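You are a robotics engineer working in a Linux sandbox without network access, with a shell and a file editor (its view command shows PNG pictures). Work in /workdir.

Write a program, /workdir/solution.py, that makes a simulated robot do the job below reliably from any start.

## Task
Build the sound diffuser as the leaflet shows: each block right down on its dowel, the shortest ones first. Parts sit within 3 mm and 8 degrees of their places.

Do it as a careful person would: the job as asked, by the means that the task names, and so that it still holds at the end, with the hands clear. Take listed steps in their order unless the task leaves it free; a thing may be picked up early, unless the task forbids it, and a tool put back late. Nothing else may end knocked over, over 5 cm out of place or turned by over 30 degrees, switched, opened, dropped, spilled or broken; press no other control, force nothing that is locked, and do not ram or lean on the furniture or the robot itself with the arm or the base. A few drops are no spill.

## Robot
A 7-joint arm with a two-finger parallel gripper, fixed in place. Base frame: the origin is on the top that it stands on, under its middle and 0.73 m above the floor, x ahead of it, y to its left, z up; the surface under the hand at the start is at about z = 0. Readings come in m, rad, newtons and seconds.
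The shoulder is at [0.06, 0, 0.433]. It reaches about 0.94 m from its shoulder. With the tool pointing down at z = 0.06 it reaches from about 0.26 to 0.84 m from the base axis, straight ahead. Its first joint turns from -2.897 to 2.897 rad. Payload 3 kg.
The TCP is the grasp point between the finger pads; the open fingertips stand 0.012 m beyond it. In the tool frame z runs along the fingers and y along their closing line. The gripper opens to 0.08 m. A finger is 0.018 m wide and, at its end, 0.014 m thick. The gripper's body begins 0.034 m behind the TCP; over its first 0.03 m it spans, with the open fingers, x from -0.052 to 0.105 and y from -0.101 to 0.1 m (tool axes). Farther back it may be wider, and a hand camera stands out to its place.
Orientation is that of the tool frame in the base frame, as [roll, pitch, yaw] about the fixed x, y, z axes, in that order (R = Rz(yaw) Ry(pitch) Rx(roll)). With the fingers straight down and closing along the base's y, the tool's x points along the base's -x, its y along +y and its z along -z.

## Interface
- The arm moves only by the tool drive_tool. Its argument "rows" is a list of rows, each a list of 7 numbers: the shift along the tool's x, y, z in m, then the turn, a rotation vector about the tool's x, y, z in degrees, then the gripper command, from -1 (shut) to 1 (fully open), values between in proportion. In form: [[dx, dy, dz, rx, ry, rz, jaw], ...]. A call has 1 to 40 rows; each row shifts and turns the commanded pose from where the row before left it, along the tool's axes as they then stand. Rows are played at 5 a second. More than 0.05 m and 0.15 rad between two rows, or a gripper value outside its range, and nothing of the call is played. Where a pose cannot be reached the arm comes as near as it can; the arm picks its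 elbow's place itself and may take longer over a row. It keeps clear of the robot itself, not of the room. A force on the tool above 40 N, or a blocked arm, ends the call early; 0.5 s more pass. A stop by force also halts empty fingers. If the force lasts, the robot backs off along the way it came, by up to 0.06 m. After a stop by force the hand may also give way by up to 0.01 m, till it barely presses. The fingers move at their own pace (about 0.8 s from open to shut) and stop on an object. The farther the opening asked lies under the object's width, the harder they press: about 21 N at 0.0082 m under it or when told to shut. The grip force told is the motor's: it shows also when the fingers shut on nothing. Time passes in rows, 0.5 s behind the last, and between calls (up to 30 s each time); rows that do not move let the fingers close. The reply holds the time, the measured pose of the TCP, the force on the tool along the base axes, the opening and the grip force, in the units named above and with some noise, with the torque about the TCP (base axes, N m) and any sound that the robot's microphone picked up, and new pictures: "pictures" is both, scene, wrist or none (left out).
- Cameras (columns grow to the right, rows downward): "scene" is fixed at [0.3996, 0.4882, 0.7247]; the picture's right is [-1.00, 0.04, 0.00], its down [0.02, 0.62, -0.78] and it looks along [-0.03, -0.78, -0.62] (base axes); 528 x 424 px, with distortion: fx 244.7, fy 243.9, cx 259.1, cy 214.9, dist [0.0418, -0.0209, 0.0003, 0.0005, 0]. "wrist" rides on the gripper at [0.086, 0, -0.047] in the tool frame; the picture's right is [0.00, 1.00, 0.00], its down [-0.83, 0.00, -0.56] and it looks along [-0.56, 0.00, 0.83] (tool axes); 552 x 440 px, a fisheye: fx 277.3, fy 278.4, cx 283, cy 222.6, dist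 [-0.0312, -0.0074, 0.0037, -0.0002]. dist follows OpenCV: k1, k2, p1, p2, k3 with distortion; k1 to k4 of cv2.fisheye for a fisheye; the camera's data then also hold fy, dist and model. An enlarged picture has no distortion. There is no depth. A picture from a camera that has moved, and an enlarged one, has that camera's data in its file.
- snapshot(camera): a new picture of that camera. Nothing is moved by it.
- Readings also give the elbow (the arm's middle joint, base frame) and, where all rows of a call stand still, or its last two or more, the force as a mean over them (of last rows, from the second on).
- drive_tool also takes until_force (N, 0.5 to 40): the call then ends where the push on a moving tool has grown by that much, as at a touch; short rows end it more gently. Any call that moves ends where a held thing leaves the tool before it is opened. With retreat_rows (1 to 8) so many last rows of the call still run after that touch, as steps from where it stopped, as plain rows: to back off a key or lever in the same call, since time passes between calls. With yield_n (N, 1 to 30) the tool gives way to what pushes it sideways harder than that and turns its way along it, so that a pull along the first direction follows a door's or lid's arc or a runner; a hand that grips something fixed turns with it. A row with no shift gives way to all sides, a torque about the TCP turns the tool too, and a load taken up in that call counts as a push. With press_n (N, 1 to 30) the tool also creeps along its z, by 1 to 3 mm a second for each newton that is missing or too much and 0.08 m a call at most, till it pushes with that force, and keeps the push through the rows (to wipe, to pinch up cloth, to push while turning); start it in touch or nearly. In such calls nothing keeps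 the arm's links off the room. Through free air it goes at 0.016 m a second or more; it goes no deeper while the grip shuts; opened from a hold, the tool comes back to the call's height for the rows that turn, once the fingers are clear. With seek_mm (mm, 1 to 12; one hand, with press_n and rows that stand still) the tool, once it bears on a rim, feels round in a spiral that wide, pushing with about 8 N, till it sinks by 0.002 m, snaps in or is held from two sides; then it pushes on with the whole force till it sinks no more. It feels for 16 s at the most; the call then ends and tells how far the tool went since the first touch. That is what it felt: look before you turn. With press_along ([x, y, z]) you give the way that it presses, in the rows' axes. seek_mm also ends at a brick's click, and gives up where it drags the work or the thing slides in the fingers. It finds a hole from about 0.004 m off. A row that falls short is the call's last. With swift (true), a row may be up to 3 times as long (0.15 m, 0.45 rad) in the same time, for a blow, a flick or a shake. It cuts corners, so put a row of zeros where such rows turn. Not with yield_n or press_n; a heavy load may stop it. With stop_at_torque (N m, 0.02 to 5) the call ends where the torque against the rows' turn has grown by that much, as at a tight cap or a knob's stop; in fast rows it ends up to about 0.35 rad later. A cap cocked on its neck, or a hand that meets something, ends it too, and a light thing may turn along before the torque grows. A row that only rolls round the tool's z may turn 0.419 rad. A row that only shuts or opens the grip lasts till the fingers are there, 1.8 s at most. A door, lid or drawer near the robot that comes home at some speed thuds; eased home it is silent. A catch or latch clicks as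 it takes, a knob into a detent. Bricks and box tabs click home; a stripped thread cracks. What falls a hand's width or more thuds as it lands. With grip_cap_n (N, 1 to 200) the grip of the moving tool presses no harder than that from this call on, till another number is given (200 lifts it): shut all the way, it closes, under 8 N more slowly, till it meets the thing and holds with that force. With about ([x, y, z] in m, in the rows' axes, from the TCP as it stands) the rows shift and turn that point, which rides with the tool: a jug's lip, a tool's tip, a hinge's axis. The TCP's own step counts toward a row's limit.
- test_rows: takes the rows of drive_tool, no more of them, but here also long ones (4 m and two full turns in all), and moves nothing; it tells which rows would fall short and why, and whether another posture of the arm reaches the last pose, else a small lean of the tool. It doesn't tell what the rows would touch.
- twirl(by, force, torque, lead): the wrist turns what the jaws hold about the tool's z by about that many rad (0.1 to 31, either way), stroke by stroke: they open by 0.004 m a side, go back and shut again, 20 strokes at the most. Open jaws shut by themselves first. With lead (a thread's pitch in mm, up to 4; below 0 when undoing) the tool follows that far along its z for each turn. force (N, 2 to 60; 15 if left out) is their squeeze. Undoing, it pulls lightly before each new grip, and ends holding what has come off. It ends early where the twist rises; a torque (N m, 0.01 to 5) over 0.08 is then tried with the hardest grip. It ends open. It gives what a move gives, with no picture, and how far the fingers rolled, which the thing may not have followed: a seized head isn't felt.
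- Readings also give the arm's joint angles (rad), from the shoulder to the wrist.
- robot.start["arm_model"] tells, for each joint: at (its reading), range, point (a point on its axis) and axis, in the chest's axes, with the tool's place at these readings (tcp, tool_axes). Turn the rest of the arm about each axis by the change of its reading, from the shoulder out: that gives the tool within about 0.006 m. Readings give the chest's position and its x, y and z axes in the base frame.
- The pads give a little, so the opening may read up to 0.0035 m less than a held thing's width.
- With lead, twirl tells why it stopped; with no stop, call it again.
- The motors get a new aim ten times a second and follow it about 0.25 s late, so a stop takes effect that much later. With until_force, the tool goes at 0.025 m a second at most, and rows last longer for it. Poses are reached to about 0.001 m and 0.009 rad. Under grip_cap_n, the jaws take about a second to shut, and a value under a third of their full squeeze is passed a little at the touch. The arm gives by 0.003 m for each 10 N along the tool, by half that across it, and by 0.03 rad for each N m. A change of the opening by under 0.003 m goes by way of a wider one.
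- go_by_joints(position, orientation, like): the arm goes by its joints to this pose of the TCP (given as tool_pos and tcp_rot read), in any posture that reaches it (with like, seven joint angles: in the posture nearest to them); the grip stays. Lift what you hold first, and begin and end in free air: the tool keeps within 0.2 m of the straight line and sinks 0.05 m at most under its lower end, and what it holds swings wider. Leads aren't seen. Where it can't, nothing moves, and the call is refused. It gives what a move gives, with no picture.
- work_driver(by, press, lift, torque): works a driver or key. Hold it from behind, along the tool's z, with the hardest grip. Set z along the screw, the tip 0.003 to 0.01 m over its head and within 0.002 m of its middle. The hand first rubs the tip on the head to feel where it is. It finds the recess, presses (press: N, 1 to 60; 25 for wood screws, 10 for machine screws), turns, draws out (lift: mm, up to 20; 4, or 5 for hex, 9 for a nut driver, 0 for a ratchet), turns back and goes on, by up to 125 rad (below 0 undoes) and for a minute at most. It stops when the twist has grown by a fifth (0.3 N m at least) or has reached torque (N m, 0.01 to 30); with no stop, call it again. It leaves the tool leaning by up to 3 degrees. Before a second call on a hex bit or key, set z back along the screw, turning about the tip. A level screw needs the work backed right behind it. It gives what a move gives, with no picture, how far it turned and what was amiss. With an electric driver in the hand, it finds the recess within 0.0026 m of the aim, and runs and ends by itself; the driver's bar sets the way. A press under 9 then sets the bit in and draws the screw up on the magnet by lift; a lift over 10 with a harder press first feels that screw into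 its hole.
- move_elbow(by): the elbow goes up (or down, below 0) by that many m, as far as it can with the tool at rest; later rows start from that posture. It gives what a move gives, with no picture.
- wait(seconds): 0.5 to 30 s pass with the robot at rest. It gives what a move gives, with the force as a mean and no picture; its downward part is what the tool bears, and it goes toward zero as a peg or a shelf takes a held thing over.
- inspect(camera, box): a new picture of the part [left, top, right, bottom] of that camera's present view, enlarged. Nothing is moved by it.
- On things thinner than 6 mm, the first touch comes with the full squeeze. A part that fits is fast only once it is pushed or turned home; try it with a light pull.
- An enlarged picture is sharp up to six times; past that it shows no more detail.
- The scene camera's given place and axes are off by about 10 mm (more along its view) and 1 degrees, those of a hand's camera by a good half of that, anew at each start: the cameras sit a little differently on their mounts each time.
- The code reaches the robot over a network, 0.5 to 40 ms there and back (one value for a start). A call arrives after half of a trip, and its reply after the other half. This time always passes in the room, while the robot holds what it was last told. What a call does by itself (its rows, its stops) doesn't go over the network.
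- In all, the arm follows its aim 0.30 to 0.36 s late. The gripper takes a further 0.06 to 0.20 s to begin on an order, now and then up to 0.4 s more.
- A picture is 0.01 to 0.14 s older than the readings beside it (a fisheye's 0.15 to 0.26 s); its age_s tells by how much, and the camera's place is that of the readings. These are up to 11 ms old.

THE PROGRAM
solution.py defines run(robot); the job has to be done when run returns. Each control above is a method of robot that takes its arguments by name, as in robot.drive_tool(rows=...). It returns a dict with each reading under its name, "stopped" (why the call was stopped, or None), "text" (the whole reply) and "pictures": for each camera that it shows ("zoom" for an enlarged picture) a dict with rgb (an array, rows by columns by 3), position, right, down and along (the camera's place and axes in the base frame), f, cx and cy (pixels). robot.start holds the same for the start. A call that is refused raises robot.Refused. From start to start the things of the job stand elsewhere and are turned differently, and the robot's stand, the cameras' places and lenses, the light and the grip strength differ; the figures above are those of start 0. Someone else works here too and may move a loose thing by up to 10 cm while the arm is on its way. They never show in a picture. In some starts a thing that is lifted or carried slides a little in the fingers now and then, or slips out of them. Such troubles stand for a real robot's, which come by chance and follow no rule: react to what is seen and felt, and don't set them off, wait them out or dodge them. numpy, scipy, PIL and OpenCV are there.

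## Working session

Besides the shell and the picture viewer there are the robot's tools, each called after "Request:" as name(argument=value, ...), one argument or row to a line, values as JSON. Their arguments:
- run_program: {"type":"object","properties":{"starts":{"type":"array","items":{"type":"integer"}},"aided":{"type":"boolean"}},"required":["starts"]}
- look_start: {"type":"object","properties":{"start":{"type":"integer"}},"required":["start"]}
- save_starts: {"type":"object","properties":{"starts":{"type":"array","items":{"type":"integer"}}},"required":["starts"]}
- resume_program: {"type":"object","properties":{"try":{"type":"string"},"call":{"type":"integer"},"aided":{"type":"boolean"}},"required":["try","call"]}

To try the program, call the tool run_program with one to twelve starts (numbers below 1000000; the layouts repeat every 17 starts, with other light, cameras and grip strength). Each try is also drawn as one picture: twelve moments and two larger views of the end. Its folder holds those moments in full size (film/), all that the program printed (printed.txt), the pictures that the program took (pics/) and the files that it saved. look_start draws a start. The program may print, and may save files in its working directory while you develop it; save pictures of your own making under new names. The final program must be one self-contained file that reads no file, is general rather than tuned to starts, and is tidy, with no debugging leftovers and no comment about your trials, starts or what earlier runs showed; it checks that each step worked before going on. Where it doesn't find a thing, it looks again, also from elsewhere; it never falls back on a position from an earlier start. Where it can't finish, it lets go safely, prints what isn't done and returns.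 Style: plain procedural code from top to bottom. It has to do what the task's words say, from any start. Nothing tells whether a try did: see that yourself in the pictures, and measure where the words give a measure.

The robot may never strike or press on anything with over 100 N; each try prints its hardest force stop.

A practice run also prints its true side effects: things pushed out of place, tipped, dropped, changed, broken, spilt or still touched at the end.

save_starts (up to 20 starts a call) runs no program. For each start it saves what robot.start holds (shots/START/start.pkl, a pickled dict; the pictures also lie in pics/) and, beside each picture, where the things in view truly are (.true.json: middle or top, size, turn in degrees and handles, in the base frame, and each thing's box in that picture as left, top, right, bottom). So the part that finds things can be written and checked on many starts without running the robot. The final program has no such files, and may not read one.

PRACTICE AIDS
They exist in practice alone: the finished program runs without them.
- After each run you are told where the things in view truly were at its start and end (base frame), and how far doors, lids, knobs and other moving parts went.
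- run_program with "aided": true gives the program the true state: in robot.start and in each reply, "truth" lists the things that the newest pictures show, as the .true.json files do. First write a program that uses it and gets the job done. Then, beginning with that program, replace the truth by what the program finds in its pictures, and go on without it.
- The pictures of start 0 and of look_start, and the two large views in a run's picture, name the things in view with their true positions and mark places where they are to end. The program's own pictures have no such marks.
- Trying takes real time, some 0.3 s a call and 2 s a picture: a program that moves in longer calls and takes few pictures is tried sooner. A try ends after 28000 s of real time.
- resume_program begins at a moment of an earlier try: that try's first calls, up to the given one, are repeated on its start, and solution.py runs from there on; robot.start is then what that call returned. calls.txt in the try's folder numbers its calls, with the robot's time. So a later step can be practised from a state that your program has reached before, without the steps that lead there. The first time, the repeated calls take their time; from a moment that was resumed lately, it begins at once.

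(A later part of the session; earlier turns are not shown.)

View /workdir/chk_map.png

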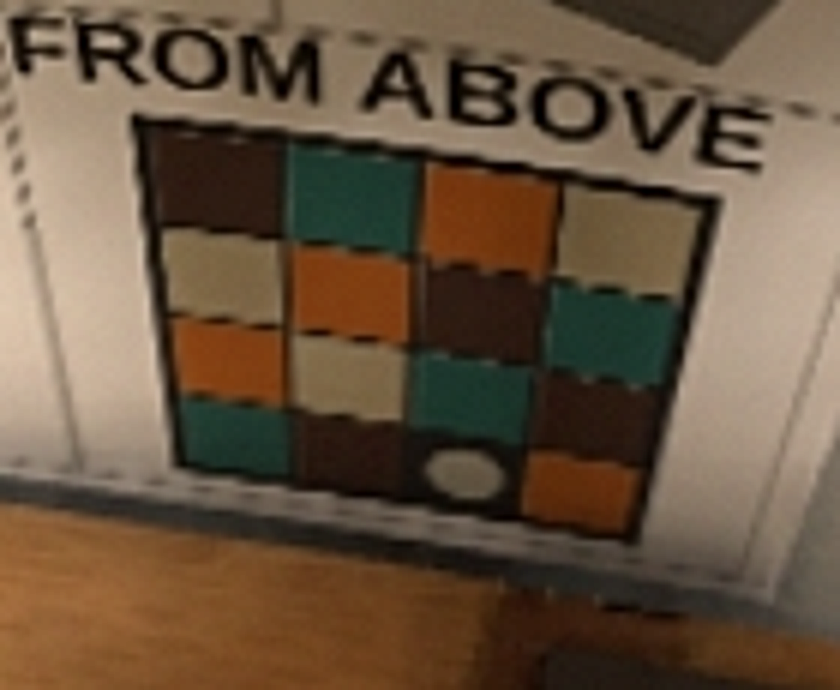

